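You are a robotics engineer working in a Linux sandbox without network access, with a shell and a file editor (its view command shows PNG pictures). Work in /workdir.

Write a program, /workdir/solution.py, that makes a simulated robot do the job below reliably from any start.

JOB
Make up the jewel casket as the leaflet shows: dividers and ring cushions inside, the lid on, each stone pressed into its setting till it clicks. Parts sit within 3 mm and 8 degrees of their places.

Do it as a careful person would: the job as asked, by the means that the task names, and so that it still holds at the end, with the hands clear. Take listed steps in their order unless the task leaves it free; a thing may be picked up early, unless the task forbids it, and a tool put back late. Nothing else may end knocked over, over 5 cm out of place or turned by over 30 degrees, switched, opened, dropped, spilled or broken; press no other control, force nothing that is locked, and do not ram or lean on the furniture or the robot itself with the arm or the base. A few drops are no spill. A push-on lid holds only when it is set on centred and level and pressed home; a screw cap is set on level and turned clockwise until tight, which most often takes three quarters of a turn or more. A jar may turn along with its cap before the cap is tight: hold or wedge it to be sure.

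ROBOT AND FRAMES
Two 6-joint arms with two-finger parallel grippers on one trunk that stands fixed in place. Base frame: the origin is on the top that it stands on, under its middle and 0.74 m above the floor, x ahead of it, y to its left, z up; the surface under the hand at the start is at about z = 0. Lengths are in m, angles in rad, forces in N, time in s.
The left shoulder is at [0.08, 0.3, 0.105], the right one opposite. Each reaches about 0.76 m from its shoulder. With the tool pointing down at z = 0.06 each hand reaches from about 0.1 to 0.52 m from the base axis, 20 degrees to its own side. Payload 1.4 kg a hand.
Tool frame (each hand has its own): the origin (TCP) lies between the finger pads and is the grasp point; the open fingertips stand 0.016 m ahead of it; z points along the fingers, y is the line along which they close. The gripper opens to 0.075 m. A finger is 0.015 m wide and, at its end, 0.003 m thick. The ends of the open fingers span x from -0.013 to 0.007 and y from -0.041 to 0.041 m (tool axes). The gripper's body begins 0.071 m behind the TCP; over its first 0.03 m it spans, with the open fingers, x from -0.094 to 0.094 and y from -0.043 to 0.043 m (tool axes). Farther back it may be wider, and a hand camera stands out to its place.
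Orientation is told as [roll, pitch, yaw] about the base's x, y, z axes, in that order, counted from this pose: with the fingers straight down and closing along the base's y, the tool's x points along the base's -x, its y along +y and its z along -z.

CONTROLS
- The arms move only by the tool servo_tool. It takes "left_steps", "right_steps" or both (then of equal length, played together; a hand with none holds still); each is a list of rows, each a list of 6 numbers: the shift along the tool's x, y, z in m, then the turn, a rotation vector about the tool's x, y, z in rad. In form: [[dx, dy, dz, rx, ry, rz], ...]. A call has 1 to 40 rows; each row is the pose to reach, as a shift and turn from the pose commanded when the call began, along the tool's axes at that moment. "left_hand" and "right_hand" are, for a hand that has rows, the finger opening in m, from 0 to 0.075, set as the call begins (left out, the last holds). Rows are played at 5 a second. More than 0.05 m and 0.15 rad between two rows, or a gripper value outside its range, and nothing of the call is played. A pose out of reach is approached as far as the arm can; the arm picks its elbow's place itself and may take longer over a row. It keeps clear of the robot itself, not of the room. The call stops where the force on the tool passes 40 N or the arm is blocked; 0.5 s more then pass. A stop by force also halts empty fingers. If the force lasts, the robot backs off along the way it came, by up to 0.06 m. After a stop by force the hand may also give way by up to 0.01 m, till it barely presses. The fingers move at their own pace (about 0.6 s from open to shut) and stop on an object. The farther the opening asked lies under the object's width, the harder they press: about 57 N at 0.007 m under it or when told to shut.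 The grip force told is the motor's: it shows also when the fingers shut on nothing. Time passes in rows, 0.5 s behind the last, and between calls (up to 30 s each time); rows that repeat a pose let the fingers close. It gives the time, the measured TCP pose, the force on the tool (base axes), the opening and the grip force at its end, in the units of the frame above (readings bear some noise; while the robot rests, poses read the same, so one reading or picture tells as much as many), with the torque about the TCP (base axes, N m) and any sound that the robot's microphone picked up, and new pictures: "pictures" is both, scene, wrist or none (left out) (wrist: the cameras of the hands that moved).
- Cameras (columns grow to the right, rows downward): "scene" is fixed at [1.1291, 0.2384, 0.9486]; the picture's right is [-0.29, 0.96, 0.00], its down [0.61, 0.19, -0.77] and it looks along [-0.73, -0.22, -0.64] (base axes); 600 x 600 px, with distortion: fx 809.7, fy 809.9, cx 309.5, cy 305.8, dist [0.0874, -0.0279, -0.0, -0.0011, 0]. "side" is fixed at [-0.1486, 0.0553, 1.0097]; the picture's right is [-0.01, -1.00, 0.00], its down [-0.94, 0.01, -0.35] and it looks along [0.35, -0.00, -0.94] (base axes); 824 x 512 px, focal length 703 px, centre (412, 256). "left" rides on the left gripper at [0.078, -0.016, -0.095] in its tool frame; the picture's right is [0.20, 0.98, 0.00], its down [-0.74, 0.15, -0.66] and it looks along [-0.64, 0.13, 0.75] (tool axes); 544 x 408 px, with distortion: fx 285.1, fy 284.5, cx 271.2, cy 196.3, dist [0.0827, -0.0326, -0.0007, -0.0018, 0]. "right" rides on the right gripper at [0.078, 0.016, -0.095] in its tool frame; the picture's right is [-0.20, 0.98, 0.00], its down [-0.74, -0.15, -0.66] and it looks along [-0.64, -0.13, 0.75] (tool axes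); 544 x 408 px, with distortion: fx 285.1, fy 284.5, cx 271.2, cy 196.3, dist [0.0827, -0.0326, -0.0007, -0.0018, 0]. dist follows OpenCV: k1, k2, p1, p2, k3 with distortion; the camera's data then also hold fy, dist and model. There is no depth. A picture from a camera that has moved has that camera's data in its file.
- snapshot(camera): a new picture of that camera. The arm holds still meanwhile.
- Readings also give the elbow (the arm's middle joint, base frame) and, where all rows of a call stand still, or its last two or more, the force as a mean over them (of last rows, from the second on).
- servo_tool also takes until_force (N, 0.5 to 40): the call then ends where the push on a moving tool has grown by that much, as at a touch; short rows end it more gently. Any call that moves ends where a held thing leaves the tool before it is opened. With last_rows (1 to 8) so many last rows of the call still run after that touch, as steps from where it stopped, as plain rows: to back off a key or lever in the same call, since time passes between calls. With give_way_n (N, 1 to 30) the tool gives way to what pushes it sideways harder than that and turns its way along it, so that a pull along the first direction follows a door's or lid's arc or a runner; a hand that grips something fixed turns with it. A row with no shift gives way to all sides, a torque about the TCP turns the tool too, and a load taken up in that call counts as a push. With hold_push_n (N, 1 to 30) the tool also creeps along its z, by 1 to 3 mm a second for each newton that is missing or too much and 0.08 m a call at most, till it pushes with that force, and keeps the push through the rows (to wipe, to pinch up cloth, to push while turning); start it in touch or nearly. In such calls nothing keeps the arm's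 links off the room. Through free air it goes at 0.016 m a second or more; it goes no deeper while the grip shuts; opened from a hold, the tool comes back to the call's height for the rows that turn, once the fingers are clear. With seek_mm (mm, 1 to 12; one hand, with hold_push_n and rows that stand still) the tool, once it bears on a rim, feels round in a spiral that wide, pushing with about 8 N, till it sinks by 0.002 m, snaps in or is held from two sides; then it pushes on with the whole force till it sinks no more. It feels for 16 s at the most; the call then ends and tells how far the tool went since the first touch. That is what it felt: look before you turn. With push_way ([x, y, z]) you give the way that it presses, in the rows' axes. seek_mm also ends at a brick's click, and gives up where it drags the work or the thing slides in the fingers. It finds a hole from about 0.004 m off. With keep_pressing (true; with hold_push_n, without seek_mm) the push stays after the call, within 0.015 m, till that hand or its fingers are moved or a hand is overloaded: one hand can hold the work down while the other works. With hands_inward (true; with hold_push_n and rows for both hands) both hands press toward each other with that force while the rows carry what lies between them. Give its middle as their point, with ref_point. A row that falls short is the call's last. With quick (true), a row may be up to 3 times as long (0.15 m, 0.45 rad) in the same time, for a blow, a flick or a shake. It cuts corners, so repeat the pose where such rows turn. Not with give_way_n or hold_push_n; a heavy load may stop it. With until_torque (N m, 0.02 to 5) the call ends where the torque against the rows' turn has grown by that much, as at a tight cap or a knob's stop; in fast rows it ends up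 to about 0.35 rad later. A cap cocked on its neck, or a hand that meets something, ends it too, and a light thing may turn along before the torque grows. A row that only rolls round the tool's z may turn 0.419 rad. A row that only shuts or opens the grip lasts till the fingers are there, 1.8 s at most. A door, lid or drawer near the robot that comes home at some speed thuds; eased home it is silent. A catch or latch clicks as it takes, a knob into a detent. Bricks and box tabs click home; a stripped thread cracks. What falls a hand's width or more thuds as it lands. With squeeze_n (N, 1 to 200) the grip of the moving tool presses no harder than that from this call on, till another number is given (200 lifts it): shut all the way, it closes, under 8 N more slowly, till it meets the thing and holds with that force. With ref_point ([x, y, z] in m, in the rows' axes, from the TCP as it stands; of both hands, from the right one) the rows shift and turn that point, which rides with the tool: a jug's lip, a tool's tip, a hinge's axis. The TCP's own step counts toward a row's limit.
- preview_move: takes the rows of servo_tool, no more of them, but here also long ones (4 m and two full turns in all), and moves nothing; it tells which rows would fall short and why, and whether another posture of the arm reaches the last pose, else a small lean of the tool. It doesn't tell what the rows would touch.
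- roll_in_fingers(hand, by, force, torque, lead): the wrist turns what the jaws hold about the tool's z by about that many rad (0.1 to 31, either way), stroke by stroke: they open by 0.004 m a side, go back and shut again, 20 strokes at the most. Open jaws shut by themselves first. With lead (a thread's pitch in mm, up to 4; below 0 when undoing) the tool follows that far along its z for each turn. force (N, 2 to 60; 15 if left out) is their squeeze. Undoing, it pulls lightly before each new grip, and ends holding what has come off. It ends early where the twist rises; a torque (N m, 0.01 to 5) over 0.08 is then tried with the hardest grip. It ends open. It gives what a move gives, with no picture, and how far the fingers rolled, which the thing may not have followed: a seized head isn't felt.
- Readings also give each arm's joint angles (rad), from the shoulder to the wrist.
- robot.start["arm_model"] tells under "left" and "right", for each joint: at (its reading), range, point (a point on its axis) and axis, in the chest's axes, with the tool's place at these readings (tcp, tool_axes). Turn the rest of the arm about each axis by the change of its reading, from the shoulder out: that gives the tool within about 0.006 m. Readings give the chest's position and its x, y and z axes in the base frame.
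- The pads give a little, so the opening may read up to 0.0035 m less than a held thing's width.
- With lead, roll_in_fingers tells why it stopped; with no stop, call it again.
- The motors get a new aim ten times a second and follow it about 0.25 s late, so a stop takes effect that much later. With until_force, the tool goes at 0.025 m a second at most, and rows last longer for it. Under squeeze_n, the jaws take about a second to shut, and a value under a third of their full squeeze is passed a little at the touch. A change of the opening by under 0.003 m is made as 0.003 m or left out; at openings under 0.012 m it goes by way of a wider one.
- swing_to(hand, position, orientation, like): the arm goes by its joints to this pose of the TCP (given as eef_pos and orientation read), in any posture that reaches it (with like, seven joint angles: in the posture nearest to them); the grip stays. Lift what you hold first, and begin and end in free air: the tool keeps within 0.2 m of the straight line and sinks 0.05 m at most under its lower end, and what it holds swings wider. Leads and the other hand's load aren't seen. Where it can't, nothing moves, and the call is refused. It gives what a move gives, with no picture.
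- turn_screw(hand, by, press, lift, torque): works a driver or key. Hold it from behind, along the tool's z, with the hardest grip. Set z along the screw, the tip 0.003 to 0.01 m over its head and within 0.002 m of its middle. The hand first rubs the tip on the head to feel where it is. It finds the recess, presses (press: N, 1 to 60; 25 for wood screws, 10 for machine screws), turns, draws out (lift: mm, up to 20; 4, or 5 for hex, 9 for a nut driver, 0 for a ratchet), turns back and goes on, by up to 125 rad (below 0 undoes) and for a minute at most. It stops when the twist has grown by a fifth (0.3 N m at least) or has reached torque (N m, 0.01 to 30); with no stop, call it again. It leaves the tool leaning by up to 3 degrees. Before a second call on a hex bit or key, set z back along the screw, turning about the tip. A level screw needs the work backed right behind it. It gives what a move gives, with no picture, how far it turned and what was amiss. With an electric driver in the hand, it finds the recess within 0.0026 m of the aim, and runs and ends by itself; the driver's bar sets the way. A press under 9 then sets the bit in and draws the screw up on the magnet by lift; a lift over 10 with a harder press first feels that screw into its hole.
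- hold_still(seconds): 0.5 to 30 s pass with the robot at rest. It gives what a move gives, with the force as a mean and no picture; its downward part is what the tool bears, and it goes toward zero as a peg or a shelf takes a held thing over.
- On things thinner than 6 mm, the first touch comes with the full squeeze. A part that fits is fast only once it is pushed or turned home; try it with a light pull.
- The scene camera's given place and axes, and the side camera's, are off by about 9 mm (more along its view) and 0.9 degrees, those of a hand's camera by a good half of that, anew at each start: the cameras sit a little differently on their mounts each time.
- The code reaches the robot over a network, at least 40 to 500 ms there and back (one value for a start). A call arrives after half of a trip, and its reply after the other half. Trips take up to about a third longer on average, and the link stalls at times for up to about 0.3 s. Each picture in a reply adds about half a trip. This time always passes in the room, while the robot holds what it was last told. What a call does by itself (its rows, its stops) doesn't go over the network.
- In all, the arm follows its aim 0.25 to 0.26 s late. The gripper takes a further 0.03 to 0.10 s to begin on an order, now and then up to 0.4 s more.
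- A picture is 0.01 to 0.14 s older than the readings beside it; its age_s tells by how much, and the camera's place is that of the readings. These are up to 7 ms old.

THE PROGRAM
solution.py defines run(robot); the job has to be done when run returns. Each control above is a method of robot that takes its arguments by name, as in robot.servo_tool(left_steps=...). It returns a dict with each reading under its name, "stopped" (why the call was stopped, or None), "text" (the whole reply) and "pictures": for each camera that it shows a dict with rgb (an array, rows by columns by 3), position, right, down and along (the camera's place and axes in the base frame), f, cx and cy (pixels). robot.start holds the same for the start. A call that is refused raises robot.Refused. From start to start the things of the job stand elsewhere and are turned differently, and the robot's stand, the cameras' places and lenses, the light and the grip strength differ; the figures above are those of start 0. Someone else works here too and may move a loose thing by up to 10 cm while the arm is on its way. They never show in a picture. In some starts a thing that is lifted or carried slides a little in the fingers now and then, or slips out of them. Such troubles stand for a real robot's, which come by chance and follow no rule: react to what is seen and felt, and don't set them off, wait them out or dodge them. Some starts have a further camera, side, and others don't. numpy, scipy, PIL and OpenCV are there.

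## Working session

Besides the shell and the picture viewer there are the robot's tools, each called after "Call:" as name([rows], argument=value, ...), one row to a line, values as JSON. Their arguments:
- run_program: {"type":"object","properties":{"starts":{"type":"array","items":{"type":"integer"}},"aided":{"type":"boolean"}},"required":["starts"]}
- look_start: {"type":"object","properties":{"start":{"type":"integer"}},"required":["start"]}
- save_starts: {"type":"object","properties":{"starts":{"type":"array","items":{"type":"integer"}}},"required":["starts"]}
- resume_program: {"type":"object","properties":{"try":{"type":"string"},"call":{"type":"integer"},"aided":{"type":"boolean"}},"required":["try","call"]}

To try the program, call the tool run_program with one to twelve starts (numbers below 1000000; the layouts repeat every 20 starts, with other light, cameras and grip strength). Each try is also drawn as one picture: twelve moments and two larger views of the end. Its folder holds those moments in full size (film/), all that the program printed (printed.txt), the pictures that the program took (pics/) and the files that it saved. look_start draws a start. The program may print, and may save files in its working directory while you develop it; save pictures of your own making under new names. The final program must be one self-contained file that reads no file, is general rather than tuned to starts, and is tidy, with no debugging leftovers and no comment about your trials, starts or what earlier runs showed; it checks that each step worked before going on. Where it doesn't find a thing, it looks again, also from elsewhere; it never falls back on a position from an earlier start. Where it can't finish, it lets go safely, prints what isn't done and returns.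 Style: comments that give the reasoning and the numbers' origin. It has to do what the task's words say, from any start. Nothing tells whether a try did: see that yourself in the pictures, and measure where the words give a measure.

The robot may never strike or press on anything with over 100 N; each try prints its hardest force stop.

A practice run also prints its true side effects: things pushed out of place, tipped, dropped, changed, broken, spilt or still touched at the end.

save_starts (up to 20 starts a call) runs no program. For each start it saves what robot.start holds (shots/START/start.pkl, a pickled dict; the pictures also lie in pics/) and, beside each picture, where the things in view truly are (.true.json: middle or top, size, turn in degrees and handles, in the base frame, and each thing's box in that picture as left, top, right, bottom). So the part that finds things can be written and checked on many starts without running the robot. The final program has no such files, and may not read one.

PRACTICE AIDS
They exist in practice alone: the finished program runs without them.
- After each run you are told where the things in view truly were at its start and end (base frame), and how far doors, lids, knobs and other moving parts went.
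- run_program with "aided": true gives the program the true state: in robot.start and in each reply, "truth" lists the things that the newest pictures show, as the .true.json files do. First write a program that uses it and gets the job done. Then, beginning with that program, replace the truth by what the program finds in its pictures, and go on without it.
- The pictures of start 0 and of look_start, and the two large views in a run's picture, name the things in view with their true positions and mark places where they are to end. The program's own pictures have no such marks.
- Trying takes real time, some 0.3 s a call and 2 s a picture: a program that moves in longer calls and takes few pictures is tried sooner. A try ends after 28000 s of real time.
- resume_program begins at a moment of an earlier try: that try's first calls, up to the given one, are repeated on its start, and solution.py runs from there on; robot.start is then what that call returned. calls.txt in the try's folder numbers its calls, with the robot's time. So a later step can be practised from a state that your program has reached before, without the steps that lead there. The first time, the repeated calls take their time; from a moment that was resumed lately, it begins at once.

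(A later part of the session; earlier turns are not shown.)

```bash
cd /workdir; cat src/40_arm.py
```

```text
# ---------------------------------------------------------------- moving an arm

WIDE_OPEN = 0.075
TRAVEL_HEIGHT = 0.115  # the fingertips then pass 2 cm over a stone on the knob of the closed lid
FREE_RADIUS = 0.165  # from the arm's first axis; nearer, a rolling hand may meet the shoulder
LIMIT_MARGIN = 0.025  # rad kept from a joint's end, so that small corrections remain possible
STIFFNESS = np.array([80, 80, 80, 10, 10, 10.0])  # N m per rad, from each joint's give under load
STEP = 2.5 * MM  # a little more than the joints' friction swallows
MOST_LAG = np.r_[3 * MM, 3 * MM, 2.5 * MM, np.full(3, 1.2 * DEG)]  # about 1.5 N and 0.2 N m
RUBBING_LAG = MOST_LAG * (3, 3, 1, 1, 1, 1)


class Trouble(Exception):
    """A step did not work out; the text says what was seen or felt."""


def between(start, end, share):
    """The pose at this share of the straight way from one pose to another."""
    return start @ from_twist(np.multiply.outer(share, to_twist(inverse(start) @ end)))


class Arm:
    """One arm with its hand and camera. Its poses are the true ones, in the bench frame."""

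    def __init__(self, robot, side):
        self.robot, self.side = robot, side
        self.chain = Chain(robot.start['arm_model'][side], np.array(robot.start['chest position']))
        self.calibration = Calibration(self.chain)
        self.reply = robot.start
        self.angles = self._read_angles()
        self.aim = self.angles  # where the arm would be if nothing held it back
        self.thrust = np.zeros(6)  # the part of the aim that is meant as a push
        self.heard = ''
        self.fell_short = False
        self.load = None  # the part in the fingers
        self.load_gap = 0.0  # the opening at which they closed on it
        picture = robot.start['pictures'][side]
        axes = np.column_stack([picture[key] for key in ('right', 'down', 'along')])
        camera = pose(picture['position'], Rotation.from_matrix(axes).as_rotvec())
        self.mount = inverse(self.chain.forward(self.angles)[0]) @ camera
        self.stated_lens = self.mount[:3, 3]
        self.mount_doubt = spread(np.array([6, 5, 9]) * MM, 0.35 * DEG)
        self.mount_views = []
        self.gain = np.ones(3)
        self.placed = False  # whether it knows where the bench is
        view = View(picture, self.gain)
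        self._calibrate_mount(view)
        # The fingers serve as a grey card until the mat is found.
        view.camera = self.mount
        fingers = view.without([solid.corners for solid in finger_solids(self.gap)[:4]], 0).blocked
        self.gain = FINGER_COLOUR / np.median(view.rgb[cv2.erode(fingers, np.ones((5, 5))) > 0], axis=0)

    def _read_angles(self):
        """The joint angles behind the read pose, which has more digits than they have."""
        roll, pitch, yaw = self.reply[self.side + '_orientation']
        rough = np.array(self.reply[self.side + '_joint angles'])[JOINTS]
        read = tool_pose(self.reply[self.side + '_eef_pos'], yaw, pitch, roll)
        exact, found = self.chain.solve(read, rough)
        return exact if found else rough

    @property
    def tool(self):
        return self.calibration.tool(self.angles)

    @property
    def gap(self):
        return self.reply[self.side + '_finger_gap']

    @property
    def clicked(self):
        """Whether a stone has snapped into its setting, and has not popped out again since."""
        return self.heard.rfind('snap') > self.heard.rfind('pop')

    @property
    def foot(self):
        """Where the arm's first axis stands."""
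        return apply(self.calibration.ends()[0], self.chain.points[0]) * (1, 1, 0)

    def hand(self, gap=WIDE_OPEN):
        return np.vstack([hand_points(gap), HAND_CAMERA + self.mount[:3, 3]])

    # ------------------------------------------------------------ postures

    def reach(self, tools, gap=WIDE_OPEN):
        """Readings for some poses, and the margin that the arm has left there: the least that a
        joint can still turn, or 4 mrad for each mm between the hand and either arm. That room is
        not known exactly, so a pose that seems to lack 3 mm of it is still worth a try."""
        angles, margins = self.calibration.angles_for(tools)
        margins = np.minimum(margins, LIMIT_MARGIN + 4 * self.chain.apart(angles))
        near = (margins > 0) & (length((tools[:, :3, 3] - self.foot)[:, :2]) < 0.24)
        room = self.chain.room(angles[near], hand_points(gap), self.stated_lens)
        margins[near] = np.minimum(margins[near], LIMIT_MARGIN + 4 * (room + 3 * MM))
        return angles, margins

    def posture(self, target, margin=LIMIT_MARGIN):
        """Readings for a pose, or for the nearest with the same TCP. The wrist's pitch ends at
        88 degrees, so high or far away the fingers have to point outward."""
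        axis = unit(np.cross(target[:3, 3] - self.foot, UP))
        leans = np.arange(0, 70, 2)[:, None] * DEG
        leaning = pose(target[:3, 3], axis * leans) @ pose(-target[:3, 3]) @ target
        angles, margins = self.calibration.angles_for(leaning)
        low, high = self.calibration.limits()
        angles[:, 5] = np.clip(angles[:, 5], low[5] + 0.03, high[5] - 0.03)
        usable = (margins != -1) & (self.calibration.margin(angles) > margin)
        if not usable.any():
            raise Trouble(f'the {self.side} arm cannot reach that far')
        return angles[usable.argmax()]

    def aim_at(self, point, distance, roll=0.0):
        """Readings that point the fingers at a point from this far, as upright as possible, or
        None. The camera's clearest view is of what lies that way."""
        outward = point - self.foot
        leans = np.arange(0, 55, 5)[:, None] * DEG
        tools = (pose(point, unit(np.cross(outward, UP)) * leans)
                 @ tool_pose(UP * distance, np.arctan2(outward[1], outward[0]) + roll))
        angles, margins = self.reach(tools)
        usable = (margins > LIMIT_MARGIN) & (tools[:, 2, 3] > TRAVEL_HEIGHT - 5 * MM)
        return angles[usable.argmax()] if usable.any() else None

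    def _joint_steps(self, start, end, stride):
        """Even steps between two postures, short enough for servo_tool's 0.05 m and 0.15 rad."""
        probes = self.chain.forward(np.linspace(start, end, 9))[0]
        moves = to_twist(inverse(probes[:-1]) @ probes[1:])
        count = 8 * max(length(moves[:, :3]).max() / stride, length(moves[:, 3:]).max() / 0.13)
        return list(np.linspace(start, end, int(count) + 2)[1:])

    def _route(self, stations):
        """Readings that lead by the joints through some postures without sagging on the way."""
        path = [self.angles]
        for station in stations:
            for step in self._joint_steps(path[-1], station, 0.1):
                place = self.calibration.tool(step)
                sagging = TRAVEL_HEIGHT - 5 * MM - place[2, 3]
                lifted = self.posture(raised(place, sagging)) if sagging > 0 else step
                path += self._joint_steps(path[-1], lifted, 0.035)
        return path[1:]

    # ------------------------------------------------------------ calls to the robot

    def _take_in(self, reply):
        self.reply, before = reply, self.angles
        self.angles = self._read_angles()
        self.calibration.travel(self.angles - before)
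        self.heard += str(reply.get('heard') or '')
        self.fell_short = any('out of reach' in key for key in reply)
        if reply['stopped'] or self.fell_short:  # the command then ends where the arm does
            self.aim, self.thrust = self.angles, np.zeros(6)
        if self.load is not None and (self.gap < self.load_gap / 2
                                      or 'left the tool' in str(reply['stopped'])):
            part = self.unload()
            part.place = level(part.place, MAT_TOP)  # the search for it begins straight below
            raise Trouble('it slipped out of the fingers')
        if reply['stopped']:
            raise Trouble(f'the {self.side} arm was {reply["stopped"]}')

    def unload(self):
        """Notes that the fingers no longer hold their part, and gives it."""
        part, self.load = self.load, None
        part.place, part.hold, part.seen_from = self.tool @ part.hold, None, np.inf
        return part

    def rest(self):
        self._take_in(self.robot.hold_still(seconds=0.5))

    def send(self, rows, gap=None, **options):
        """One call of servo_tool."""
        options[self.side + '_steps'] = np.asarray(rows, float).tolist()
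        if gap is not None:
            options[self.side + '_hand'] = float(np.clip(gap, 0, WIDE_OPEN))
        self._take_in(self.robot.servo_tool(**options))

    def set_gap(self, gap, **options):
        """Moves the fingers and waits for them at rest, since the arm trembles during rows."""
        self.send(np.zeros((1, 6)), gap, **options)
        for _ in range(5):
            before = self.gap
            self.rest()
            note('      gap', None, None, want=round(gap * 1e3, 1), before=round(before * 1e3, 1), now=round(self.gap * 1e3, 1))  #D
            if abs(self.gap - before) < 0.3 * MM:
                break

    def _follow(self, path, **options):
        """Plays a list of joint readings. Rows count from the last command."""
        for first in range(0, len(path), 20):
            steps = np.array(path[first:first + 20])
            origin = inverse(self.chain.forward(self.aim)[0])
            self.aim = steps[-1]
            self.send(to_twist(origin @ self.chain.forward(steps)[0]), **options)
            if self.fell_short:
                note('  short', None, None, text=self.reply['text'].split('arm can: ')[-1][:130])  #D
                break

    def _fly(self, path, **options):
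        """In free air the rows are counted from the read pose, which cancels the sag so far."""
        self.aim, self.thrust = self.angles + self.thrust, np.zeros(6)
        self._follow(path, **options)

    # ------------------------------------------------------------ through free air

    def move(self, target, stride=0.015, **options):
        """Goes straight to a pose, with the fingers leaning where the reach requires it."""
        start, path = self.tool, [self.angles]
        count = int(length(target[:3, 3] - start[:3, 3]) / stride) + 1
        for place in between(start, target, np.arange(1, count) / count):
            with contextlib.suppress(Trouble):  # the joints' own way bridges such a stretch
                path += self._joint_steps(path[-1], self.posture(place, 0.003), 1.3 * stride)
        path += self._joint_steps(path[-1], self.posture(target, 0.003), 1.3 * stride)
        self._fly(path[1:], **options)

    def _station(self, place):
        """The nearest pose at which the hand can swing and roll freely."""
        outward = (place[:3, 3] - self.foot) * (1, 1, 0)
        return pose(unit(outward) * max(FREE_RADIUS - length(outward), 0)
                    + UP * max(TRAVEL_HEIGHT - place[2, 3], 0)) @ place

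    def rise(self):
        station = self._station(self.tool)
        shift = station[:3, 3] - self.tool[:3, 3]
        if length(shift[:2]) > 4 * MM and self.tool[2, 3] < 0.045:  # still among the parts
            self.move(raised(self.tool, 20 * MM))
        if length(shift) > 4 * MM:
            self.move(station, stride=0.02)

    def swing(self, angles, obstacles, **options):
        """Goes to a posture above all that lies on the bench. The joints' own way is an arc; if
        that comes near something tall, the hand goes by a point nearer to the shoulder."""
        self.rise()
        hand = self.hand()
        halfway = self.calibration.tool((self.angles + angles) / 2)
        inward = unit((self.foot - halfway[:3, 3]) * (1, 1, 0))
        routes = []
        for detour in (0, 0.04, 0.08, -0.05):
            via = self._station(pose(inward * detour + UP * 0.02) @ halfway)
            with contextlib.suppress(Trouble):
                path = self._route([self.posture(via), angles] if detour else [angles])
                room = clearance(self.calibration.tool(np.array(path)), hand, obstacles)
                routes.append((room.min(), path))
                if room.min() > min(0.015, room[0], room[-1]) - MM:
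                    break
        if not routes:
            raise Trouble(f'the {self.side} arm finds no way there')
        self._fly(max(routes, key=lambda route: route[0])[1], **options)

    def travel(self, target, obstacles, **options):
        """Goes to a pose from above."""
        self.swing(self.posture(self._station(target)), obstacles, **options)
        self.move(target, stride=0.02)

    # ------------------------------------------------------------ in and near touch

    def creep(self, target, force=0.0, most_lag=MOST_LAG):
        """A small, exact move that is safe in touch, with a downward push in N.

        Friction leaves the arm short of its aim, so that lag is added to the next aim; but only
        up to a limit, lest the push on whatever blocks the way add up. The push itself comes
        from aiming each joint as far ahead as its stiffness needs for its share of the force.
        """
        slope = self.chain.jacobian(self.angles)[1]
        lag = np.clip(slope @ (self.aim - self.thrust - self.angles), -most_lag, most_lag)
        angles, margin = self.calibration.angles_for(target, self.angles)
        if margin < -0.03:
            raise Trouble(f'the {self.side} arm cannot reach that far')
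        self.thrust = -force * slope[2] / STIFFNESS
        aim = angles + np.linalg.solve(slope, lag) + self.thrust
        self._follow(self._joint_steps(self.aim, aim, 0.012))

    def ease(self):
        """Takes every push back; else the hand would spring as soon as the fingers open."""
        path = self._joint_steps(self.aim, self.angles, 0.012)
        self.thrust = np.zeros(6)
        self._follow(path)

    def lower(self, target, feel=(), push=1.0):
        """Goes down to a pose in small steps. As no joint reverses on the way, the tool keeps
        within 0.3 mm of the line. Where it comes to bear on something, it adds the push (N), and
        then rubs toward each shift in feel until it sinks again. Gives the height that is left."""
        shifts, aside, stalls = iter(feel), np.zeros(3), 0
        left = lowest = self.tool[2, 3] - target[2, 3]
        for _ in range(150):
            if left < 0.5 * MM or (stalls >= 2 and left < 1.2 * MM):
                break
            if stalls > 1 and stalls % 3 == 1:
                aside = next(shifts, None)
                if aside is None:
                    break
            step = np.clip(0.6 * left, MM, STEP)  # a joint that sticks jumps by two steps later
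            self.creep(pose(aside + UP * max(left - step, 0)) @ target, push * (stalls >= 2),
                       RUBBING_LAG if stalls >= 4 else MOST_LAG)
            left = self.tool[2, 3] - target[2, 3]
            note('      lower', self, target, sunk=round((lowest - left) * 1e3, 1), aside=aside * 1e3)  #D
            stalls = 0 if lowest - left > step / 4 else stalls + 1
            lowest = min(lowest, left)
            if stalls == 0 and aside.any():
                aside = (self.tool[:3, 3] - target[:3, 3]) * (1, 1, 0)
        return left

    # ------------------------------------------------------------ the camera

    def _view(self, picture, tool, gap):
        view = View(picture, self.gain)
        view.camera = tool @ self.mount
        hand = [solid.corners for solid in finger_solids(gap)] + [HAND_FACE]
        return view.without([apply(tool, corners) for corners in hand], 3)

    def picture(self):
        """A view from the hand's camera, posed as the calibration expects."""
        self.rest()
        picture = self.robot.snapshot(camera=self.side)['pictures'][self.side]
        self._calibrate_mount(View(picture, self.gain))
        return self._view(picture, self.tool, self.gap)

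    def blank_view(self):
        """The geometry of a view with open fingers, in the tool frame, for planning."""
        return self._view(self.robot.start['pictures'][self.side], np.eye(4), WIDE_OPEN)

    def _calibrate_mount(self, view):
        """The camera sits up to 2 cm off its stated place; the empty fingers show where. That is
        too far for one search, so the first fit starts from all round. A few more views, at
        other openings, then fix the place to about 0.1 mm."""
        opening = round(self.gap, 2)
        if self.load is not None or self.gap < 0.015 or self.mount_views.count(opening) >= 2:
            return
        view.camera = self.mount

        def fit_from(guess, reaches):
            return Fit([view], finger_solids(self.gap), guess, self.mount_doubt, reaches,
                       hidden_on_fingers)

        guess = np.eye(4)
        if not self.mount_views:
            shifts = np.array(list(itertools.product((-8, 0, 8), (-6, 0, 6), (-13, 0, 13)))) * MM
            guess = max((fit_from(pose(shift), (20, 10, 4)) for shift in shifts),
                        key=lambda fit: fit.quality).place
        fit = fit_from(guess, (5, 3, 2, 2))
        note('    mount', None, None, side=self.side, share=round(fit.share, 2), at=(inverse(fit.place) @ self.mount)[:3, 3] * 1e3)  #D
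        if fit.share > 0.65:
            self.mount, self.mount_doubt = inverse(fit.place) @ self.mount, fit.covariance
            self.mount_views.append(opening)

    def balance_colours(self, view):
        """Scales the colour channels so that the mat always looks the same, whatever the light."""
        colours, valid, points = view.plan(MAT_TOP, (0, 0), MAT_HALF - 0.01, 4 * MM)
        valid &= (np.abs(points[..., :2]) > (0.065, 0.09)).any(-1) & is_mat(colours)
        if valid.sum() > 100:
            change = MAT_COLOUR / np.median(colours[valid], axis=0)
            self.gain = self.gain * change
            view.rgb *= change.astype(np.float32)
```

```bash
cd /workdir; cat src/50_parts.py
```

```text
# ---------------------------------------------------------------- the parts of the kit
# A part's own frame has its origin in the middle of its foot, and x along its length.

BEZEL_TOP, KNOB_TOP = 11.8, 29.8  # mm over the lid's foot

# The tool's pose in the part's frame, the width between the pads, whether the part has to be set
# down and taken anew before it can go in, and how much worse it is than the ideal grip.
Grip = collections.namedtuple('Grip', 'pose width rough fault')


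def grip(point, depth, width, azimuth=0, lean=0, roll=0, rough=False, fault=0.0):
    """A grip whose fingertips reach some depth past a point (mm and degrees). Leaning turns the
    hand about the line along which it closes, so the pads still lie flat; rolling does not."""
    turned = (pose(np.multiply(point, MM), UP * azimuth * DEG) @ pose(turn=(0, lean * DEG, 0))
              @ pose(turn=(roll * DEG, 0, 0)))
    return Grip(turned @ tool_pose(UP * (FINGERTIP - depth * MM)), width * MM, rough or roll != 0,
                fault + abs(lean) / 60 + abs(roll) / 30 + 0.3 * rough)


def stone_grips(corners, turns):
    """Upright, the tips end 5.7 mm over the stone's foot: on its girdle, yet above the setting.
    From the side or from below they only have to get past its middle. Only a grip across the
    flats is exact; the others serve to get a stone out of a tight place or on to its foot."""
    grips = []
    for azimuth in range(0, 360 // turns, 15):
        width = round(np.ptp(apply(flat(0, 0, 0, -azimuth * DEG), corners)[:, 1]) / MM)
        square = azimuth % 90 == 0
        grips += [grip((0, 0, 7), depth, width, azimuth, lean, roll, azimuth != 0,
                       0.1 * (abs(lean) > 20 and depth < 2) + 0.3 * (not square))
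                  for lean in range(-180, 180, 6 if square else 18)
                  for depth in ([max(1.3 - abs(lean) / 10, 0.4)] if abs(lean) < 20 else [1.3, 3.5])
                  for roll in ((0, -12, 12, -22, 22) if square and lean % 18 == 0 else [0])]
    return grips


def cushion_grips():
    """End to end, by the upper half: the fingers then stay above the dividers."""
    return [grip((0, 0, 11), 0, across, azimuth, lean, roll, azimuth == 0)
            for azimuth, across in ((90, 39), (0, 36)) for lean in range(-180, 180, 6)
            for roll in (0, -10, 10, -20, 20, -30, 30)]


def divider_grips(ideal):
    """Deep, so that the divider does not pivot, and beside its middle, where the other one
    crosses. The ideal place is given along the tool's x, which points toward the camera."""
    return [grip((x, 0, 22), 14, 3, lean=lean, fault=abs(x - ideal) / 60)
            for x in (-22, -12, 12, 22) for lean in range(-24, 25, 6)]


def knob_grips():
    return [grip((0, 0, 22), 4.5, 21, azimuth, lean)
            for azimuth in range(0, 180, 15) for lean in range(-18, 19, 6)]


class Kind:
    """A kind of part. Its seats are (x, y, z, yaw) in mm and degrees, in the frame of the casket or
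    of the lid. It looks the same after 1 / turns of a full turn. The last stretch of its way in,
    the lead, has to be straight down. Tilted by one of the rests, it can lie on a level top."""

    def __init__(self, name, corners, seats, turns, grips, lead, rests=(0,), marks=None,
                 squeeze=200):
        self.name, self.corners, self.grips = name, corners, grips
        self.marks, self.squeeze = marks, squeeze
        self.seats = [flat(x * MM, y * MM, z * MM, yaw * DEG) for x, y, z, yaw in seats]
        self.turns = flat(0, 0, 0, np.arange(turns) * 2 * np.pi / turns)
        self.lead, self.rests = lead * MM, np.array(rests) * DEG
        self.size = corners.max(0)  # half length, half width and height
        self.middle = UP * self.size[2] / 2
        self.radius = np.median(length(corners - self.middle))
        self.round = turns > 4


def divider(name, half, seats, ideal):
    corners = block(-half, half, -1.5, 1.5, 0, 22)
    return Kind(name, corners, seats, 2, divider_grips(ideal), 33, marks=[Solid(corners, 'divider')])


def stone(name, corners, settings, turns, rests=(0, 90, 135), top=BEZEL_TOP):
    """A seated stone's foot lies 2.8 mm under the top of its bezel."""
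    return Kind(name, corners, [(x, y, top - 2.8, 0) for x, y in settings], turns,
                stone_grips(corners, turns), 6, rests)


def bezel(shape, middle, top=BEZEL_TOP):
    return Solid(stack((shape + middle, top - 3.3), (shape + middle, top)), 'gold')


CORNER_SETTINGS = list(itertools.product((-50, 50), (-29, 29)))
OVAL_SETTINGS, SQUARE_SETTINGS = [(0, -30), (0, 30)], [(-36, 0), (36, 0)]
BEZELS = ([bezel(oval(8.6, 8.6), middle) for middle in CORNER_SETTINGS]
          + [bezel(oval(12.56, 8.6), middle) for middle in OVAL_SETTINGS]
          + [bezel(cut_square(8.63, 2.4), middle) for middle in SQUARE_SETTINGS]
          + [bezel(oval(9.5, 9.5), (0, 0), KNOB_TOP)])

LONG_DIVIDER = divider('long divider', 63.5, [(0, 0, 16, 90)], -12)
SHORT_DIVIDER = divider('short divider', 41.5, [(0, -22, 16, 0), (0, 22, 16, 0)], 12)
CUSHION = Kind('cushion', rounded_block(19.2, 17.55, 19.6, 4.1),
               [(-20.2, 0, 16, 90), (20.2, 0, 16, 90)], 2, cushion_grips(), 22, (0, 90, 180),
               squeeze=20)  # narrows the foam by 4 mm, which eases it between the dividers
LID = Kind('lid', np.vstack([block(-68, 68, -46.65, 46.65, 0, 8.5), BEZELS[-1].corners]),
           [(0, 0, 40, 90)], 2, knob_grips(), 10, marks=BEZELS)
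TURQUOISE = stone('turquoise', cabochon(6.85, 6.85), CORNER_SETTINGS, 24)
CARNELIAN = stone('carnelian', cabochon(11, 6.9), OVAL_SETTINGS, 2)
LAPIS = stone('lapis', stack((cut_square(7.08, 1.85), 0), (cut_square(7.08, 1.85), 8.8),
                             (cut_square(3.1, 0.8), 14)), SQUARE_SETTINGS, 4, (0, 90, 135, 180))
AMETHYST = stone('amethyst', cabochon(7.95, 7.95), [(0, 0)], 24, top=KNOB_TOP)
DIVIDERS = [LONG_DIVIDER, SHORT_DIVIDER]
STONES = [TURQUOISE, CARNELIAN, LAPIS, AMETHYST]
KIT = DIVIDERS + [CUSHION, LID] + STONES  # in the leaflet's order


def turned_spread(frame, shift, turn):
    """A covariance given along the tool's axes, for the axes of a pose in the tool frame."""
    turning = np.kron(np.eye(2), frame[:3, :3])
    return turning.T @ spread(shift, turn) @ turning


class Part:
    """One part, and where it is believed to be."""

    def __init__(self, kind, place, whole=True):
        self.kind, self.place = kind, place
        self.whole = whole  # whether all of it was in view when it was spotted
        self.hold = None  # its pose in the tool frame, while a hand has it
        self.seat = None  # its number among the kind's seats, once it is fitted
        self.misses = 0  # the views in a row that should have shown it and did not
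        self.seen_from = np.inf  # the distance of the view that placed it
        self.sure = True  # which way up it lies
        self.doubts = 0.0  # whether it is real: 1 for each time that it could not be taken

    @property
    def middle(self):
        return apply(self.place, self.kind.middle)

    @property
    def corners(self):
        return apply(self.place, self.kind.corners)

    def obstacles(self, doubt=2):
        """Loose parts count as 2 mm larger, since some have only been seen from afar."""
        a, b, height = self.kind.size / MM + (doubt if self.seat is None else 0.5)
        if self.kind is LID:
            return [box(self.place, a, b, 0, BEZEL_TOP), box(self.place, 11, None, 0, KNOB_TOP)]
        return [box(self.place, a, None if self.kind.round else b, 0, height)]

    def share_in_sight(self, view, obstacles):
        """How much of it a view has to show, if it is still there."""
        points = self.middle + (self.corners - self.middle)[::1 + len(self.kind.corners) // 20] * 0.8
        shown = view.shows(view.project(points), 8) & (length(points - view.eye) < 0.3)
        for obstacle in obstacles:
            if shown.any() and obstacle.top > self.middle[2]:
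                shown &= ~obstacle.hides(points, view.eye)
        return shown.mean()


class Panel(Part):
    """The lid or a divider: flat parts, which are found by the edges of their marks."""

    def _fit(self, views, guess, covariance, reaches):
        fit = Fit(views, self.kind.marks, guess, covariance, reaches, slack=0.4 * MM)
        fit.place = pose(fit.shifts[-1]) @ fit.place  # as the last view has it
        return fit

    def _upright_fit(self, views, height, reaches):
        return self._fit(views, level(self.place, height),
                         spread((4 * MM, 4 * MM, 0.3 * MM), np.array([0.2, 0.2, 4]) * DEG), reaches)

    def locate(self, views, floors, neighbours=(), reaches=(8, 5, 3, 2, 2)):
        """Fits its pose to some views, as standing on a floor unless they clearly say otherwise.
        Gives whether it was found."""
        height = min((floor.top for floor in floors), key=lambda top: abs(top - self.place[2, 3]))
        fit = self._upright_fit(views, height, reaches)
        if fit.quality < 0.55:
            free = self._fit(views, self.place, spread(4 * MM, 5 * DEG), reaches)
            fit = free if free.quality > fit.quality + 0.15 else fit
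        if len(views) > 1: note('    locate', None, None, kind=self.kind.name, tilt=round(tilt_of(fit.place) / DEG, 1), n=fit.count, share=round(fit.share, 2), q=round(fit.quality, 2))  #D
        if fit.count > 25 and fit.share > 0.45:
            self.place = fit.place
            return True
        return False

    def follow(self, view, floors):
        """Whether a view shows it. Only views about as near as the best so far move it."""
        distance, before = length(self.middle - view.eye), self.place
        if distance > 0.33 or not self.locate([view], floors):
            return False
        if distance > 1.2 * self.seen_from:
            self.place = before
        self.seen_from = min(self.seen_from, distance)
        return True

    def confirm(self, view, floors):
        """Whether what was spotted in a view is truly such a part."""
        self.seen_from = length(self.middle - view.eye)
        return self.locate([view], floors, reaches=(14, 10, 7, 5, 3, 2, 2))

    def in_hand(self, view, tool):
        """Its pose in the tool frame as a view shows it, or None. The pads fix all but the
        slide and the pivot between them; the lid's round knob can also spin and tip."""
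        turn = (3, 5, 3) if self.kind is LID else (0.3, 3, 0.15)
        covariance = turned_spread(self.hold, np.array([2, 0.3, 2]) * MM, np.array(turn) * DEG)
        fit = self._fit([view], tool @ self.hold, covariance, (12, 8, 5, 3, 2, 2))
        note('    in hand', None, None, n=fit.count, share=round(fit.share, 2), q=round(fit.quality, 2))  #D
        return inverse(tool) @ fit.place if fit.count > 20 and fit.share > 0.4 else None


class Lump(Part):
    """A stone or a cushion, found by its colour. It may lie any way up."""

    def blob_in(self, view):
        size = self.kind.radius / length(self.middle - view.eye)
        blobs = [blob for blob in find_blobs(view, self.kind.name)
                 if blob.miss(self.middle) < self.kind.size[0] + 5 * MM
                 and (blob.vivid or 0.7 < blob.radius / size < 1.3)]
        return min(blobs, key=lambda blob: blob.miss(self.middle), default=None)

    def follow(self, view, floors):
        """Whether a view shows it. Only steep views about as near as the best so far move it."""
        blob, distance = self.blob_in(view), length(self.middle - view.eye)
        if (blob and blob.whole > 0.8 and blob.ray[2] < -0.7 and distance < 1.2 * self.seen_from
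                and blob.radius * distance < 1.35 * self.kind.radius):  # else two have merged
            self.place = pose(blob.at_height(self.middle[2]) - self.middle) @ self.place
            self.seen_from = min(self.seen_from, distance)
        return blob is not None

    confirm = follow

    def _guesses(self, middles, tilts):
        """Poses with these middles and tilts, tipped every way over each of its sides."""
        spins = [0] if self.kind.round else range(0, 360 // len(self.kind.turns), 90)
        return [pose(middle, UP * azimuth * DEG) @ pose(turn=(0, tilt, 0))
                @ pose(-self.kind.middle, UP * spin * DEG)
                for middle in middles for tilt in tilts for spin in spins
                for azimuth in (range(0, 360, 45) if 0 < tilt < np.pi else [0, 30, 60])]

    def _unlikeliness(self, places, floors, neighbours):
        """What poses cost beyond their fit. Any pose but the upright one is charged 12, about what
        it gains on the outlines by having more freedom. A pose is charged 45 more if it would fall:
        it has to lie at rest on the floor under its middle, or else lean on something."""
        kind = self.kind
        skin = apply(places, np.vstack([kind.corners * (scale, scale, 1) for scale in (1, 0.5, 0)]))
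        lowest, tilts = skin[..., 2].min(1), tilt_of(places)
        below = apply(places, kind.middle) * (1, 1, 0) + np.outer(lowest, UP)
        borne = np.any([(np.abs(floor.top - lowest) < 2 * MM) & (floor.distance(below) < 2 * MM)
                        for floor in floors], 0)
        resting = borne & (np.abs(tilts[:, None] - kind.rests).min(1) < 5 * DEG)
        gaps = np.min([np.where(thing.top > lowest + 3 * MM, thing.distance(skin).min(1), np.inf)
                       for thing in floors + neighbours
                       if thing.distance(self.middle) < 3 * kind.radius or thing is floors[0]], 0)
        possible = (resting | (gaps < 2.5 * MM) & (tilts > 5 * DEG)) & (gaps > -4 * MM)
        return 12 * (tilts > DEG) + 45 * ~possible + 20 * (kind is CUSHION) * (tilts > 60 * DEG)

    def _bare_foot(self, place, blob):
        """Whether the foot, in this pose, faces the eye and is evenly shaded there, as a flat face
        is. An outline hardly tells the top from the foot."""
        if unit(place[:3, 3] - blob.eye) @ place[:3, 2] < 0.35:
            return False
        rings = np.vstack([oval(*self.kind.size[:2] * scale, 12) for scale in (0.2, 0.45, 0.7)])
        shades = blob.view.sample(blob.view.project(apply(place, np.c_[rings, np.zeros(36)]))[None])
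        return shades.sum(2).std() < 0.08 * shades.sum(2).mean()

    def locate(self, views, floors, neighbours):
        """Fits its pose to some close views, starting from every way it might lie. Gives whether
        it was found; it is sure if no pose with another side up fits nearly as well."""
        kind, blobs = self.kind, [self.blob_in(view) for view in views]
        if blobs[-1] is None:
            return False
        middle = crossing([blob for blob in blobs if blob], self.middle)
        blobs = [blob.before(floors, middle) for blob in blobs if blob]
        if blobs[-1].whole < 0.25:
            return False
        blobs = [blob for blob in blobs if blob.whole >= 0.25]
        heights = np.unique([floor.top for floor in floors if floor.distance(middle) < 4 * kind.radius]
                            + [0])
        middles = [middle] if len(blobs) > 1 else [blobs[0].at_height(height + kind.middle[2])
                                                   for height in heights]
        fits = [fit_blobs(kind.corners, blobs, self._guesses(middles, tilts), spread(5 * MM, turn), heights)
                for tilts, turn in ((kind.rests, (0.002, 0.002, 0.5)), (np.array([30, 140]) * DEG, 0.4))]
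        places, costs = (np.concatenate(column) for column in zip(*fits))
        costs += self._unlikeliness(places, floors, neighbours)
        costs -= [15 * sum(self._bare_foot(place, blob) for blob in blobs) for place in places]
        place = places[costs.argmin()]
        rival = costs[places[:, :3, 2] @ place[:3, 2] < np.cos(25 * DEG)].min()
        note('    locate', None, None, kind=self.kind.name, planes=[len(b.normals) for b in blobs], cost=round(costs.min()), margin=round(rival - costs.min()), tilt=round(tilt_of(place) / DEG))  #D
        if costs.min() > 3 * sum(len(blob.normals) for blob in blobs) + 20:
            return False
        if kind.round and tilt_of(place) > 5 * DEG:  # lets its y, where the pads go, lie level
            place = place @ flat(0, 0, 0, np.arctan2(place[2, 1], place[2, 0]))
        self.place, self.sure = place, rival > costs.min() + 15
        return True

    def in_hand(self, view, tool):
        """Its pose in the tool frame as a view shows it, or None."""
        blob = self.blob_in(view)
        if blob is None or len(blob.normals) < 5:
            return None
        turn = (12, 8, 6) if self.kind is CUSHION else (1, 3, 1)
        covariance = turned_spread(inverse(tool), np.array([1.5, 0.2, 1]) * MM, np.array(turn) * DEG)
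        places, costs = fit_blobs(self.kind.corners, [blob], [tool @ self.hold], covariance)
        note('    in hand', None, None, planes=len(blob.normals), cost=round(costs[0]))  #D
        return inverse(tool) @ places[0]


# ---------------------------------------------------------------- spotting parts in a view

def spot_lumps(view, kind, floors):
    """A part for each plump patch that has the kind's colour, and its size if it rests on a floor."""
    for blob in find_blobs(view, kind.name):
        if not blob.vivid or blob.whole < 0.6 or blob.fill < 0.75 or blob.ray[2] > -0.3:
            continue
        found = []
        for floor in floors:
            middle = blob.at_height(floor.top + kind.middle[2])
            radius = blob.radius * length(middle - view.eye)
            if (floor.distance(middle - kind.middle) < kind.size[1]
                    and all(other.distance(middle) > 0 and not other.hides(middle, view.eye)
                            for other in floors)):
                found.append((abs(np.log(radius / kind.radius)), middle))
        error, middle = min(found, key=lambda entry: entry[0], default=(np.inf, None))
        if error < 0.3 and length(middle - view.eye) < 0.4:
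            view.spot = blob, error  #D
            yield Lump(kind, pose(middle - kind.middle))


def spot_dividers(view):
    """A part for each long, narrow piece of wood on the mat."""
    step = 1.5 * MM
    colours, valid, points = view.plan(MAT_TOP + 11 * MM, (0, 0), MAT_HALF + 0.02, step)
    behind = view.eye + (points - view.eye) * (view.eye[2] - MAT_TOP) / (view.eye[2] - points[..., 2:])
    wood = (valid & (redness(colours) > 0.15) & (blueness(colours) < -0.15)
            & (np.abs(behind[..., :2]) < MAT_HALF - 3 * MM).all(-1)
            & ~FRAME_BOX.hides(behind, view.eye, 3 * MM) & ~CASKET_BOX.hides(behind, view.eye, 3 * MM))
    count, labels = cv2.connectedComponents(wood.astype(np.uint8))
    cut_off = labels[cv2.dilate((~valid).astype(np.uint8), np.ones((3, 3))) > 0]
    for label in np.flatnonzero(np.bincount(labels.ravel())[1:] > 80) + 1:
        cells = points[labels == label]
        axis = np.linalg.eigh(np.cov(cells.T))[1][:, -1]
        along, across = (cells - cells.mean(0)) @ axis, (cells - cells.mean(0)) @ np.cross(UP, axis)
        # Seen aslant, a divider's height adds to its length.
        ray = cells.mean(0) - view.eye
        half = (np.ptp(along) - abs(ray @ axis / ray[2]) * 18 * MM) / 2
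        middle = cells.mean(0) + axis * (along.max() + along.min()) / 2
        for kind in DIVIDERS:
            least = 12 * MM if label in cut_off else kind.size[0] - 8 * MM
            if least < half < kind.size[0] + 8 * MM and across.std() < min(15 * MM, along.std() / 2):
                yield Panel(kind, flat(*middle[:2], MAT_TOP, np.arctan2(axis[1], axis[0])),
                            label not in cut_off)


def spot_lid(view):
    """A part for the place where gold lies most like the lid's bezels."""
    step = 2.5 * MM
    colours, valid, points = view.plan(MAT_TOP + 7 * MM, view.eye, (0.3, 0.3), step)
    gold = np.clip((-blueness(colours) - 0.2 - np.abs(redness(colours) - 0.1)) / 0.2, 0, 1)

    def pattern(yaw):
        x, y = turned_grid(0.085, step, yaw)
        rings = np.any([np.hypot(x / MM - u, y / MM - v) < 9
                        for u, v in CORNER_SETTINGS + OVAL_SETTINGS + SQUARE_SETTINGS], 0)
        plate = (np.abs(x) < 62 * MM) & (np.abs(y) < 41 * MM) & (np.hypot(x, y) > 20 * MM) & ~rings
        return (rings / rings.sum() - plate / plate.sum()).astype(np.float32)

    score, cell, yaw = best_pattern_match(gold, valid, pattern, np.arange(0, 180, 5) * DEG)
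    if score > 0.15:
        yield Panel(LID, flat(*points[cell][:2], MAT_TOP - 4 * MM, yaw))
```

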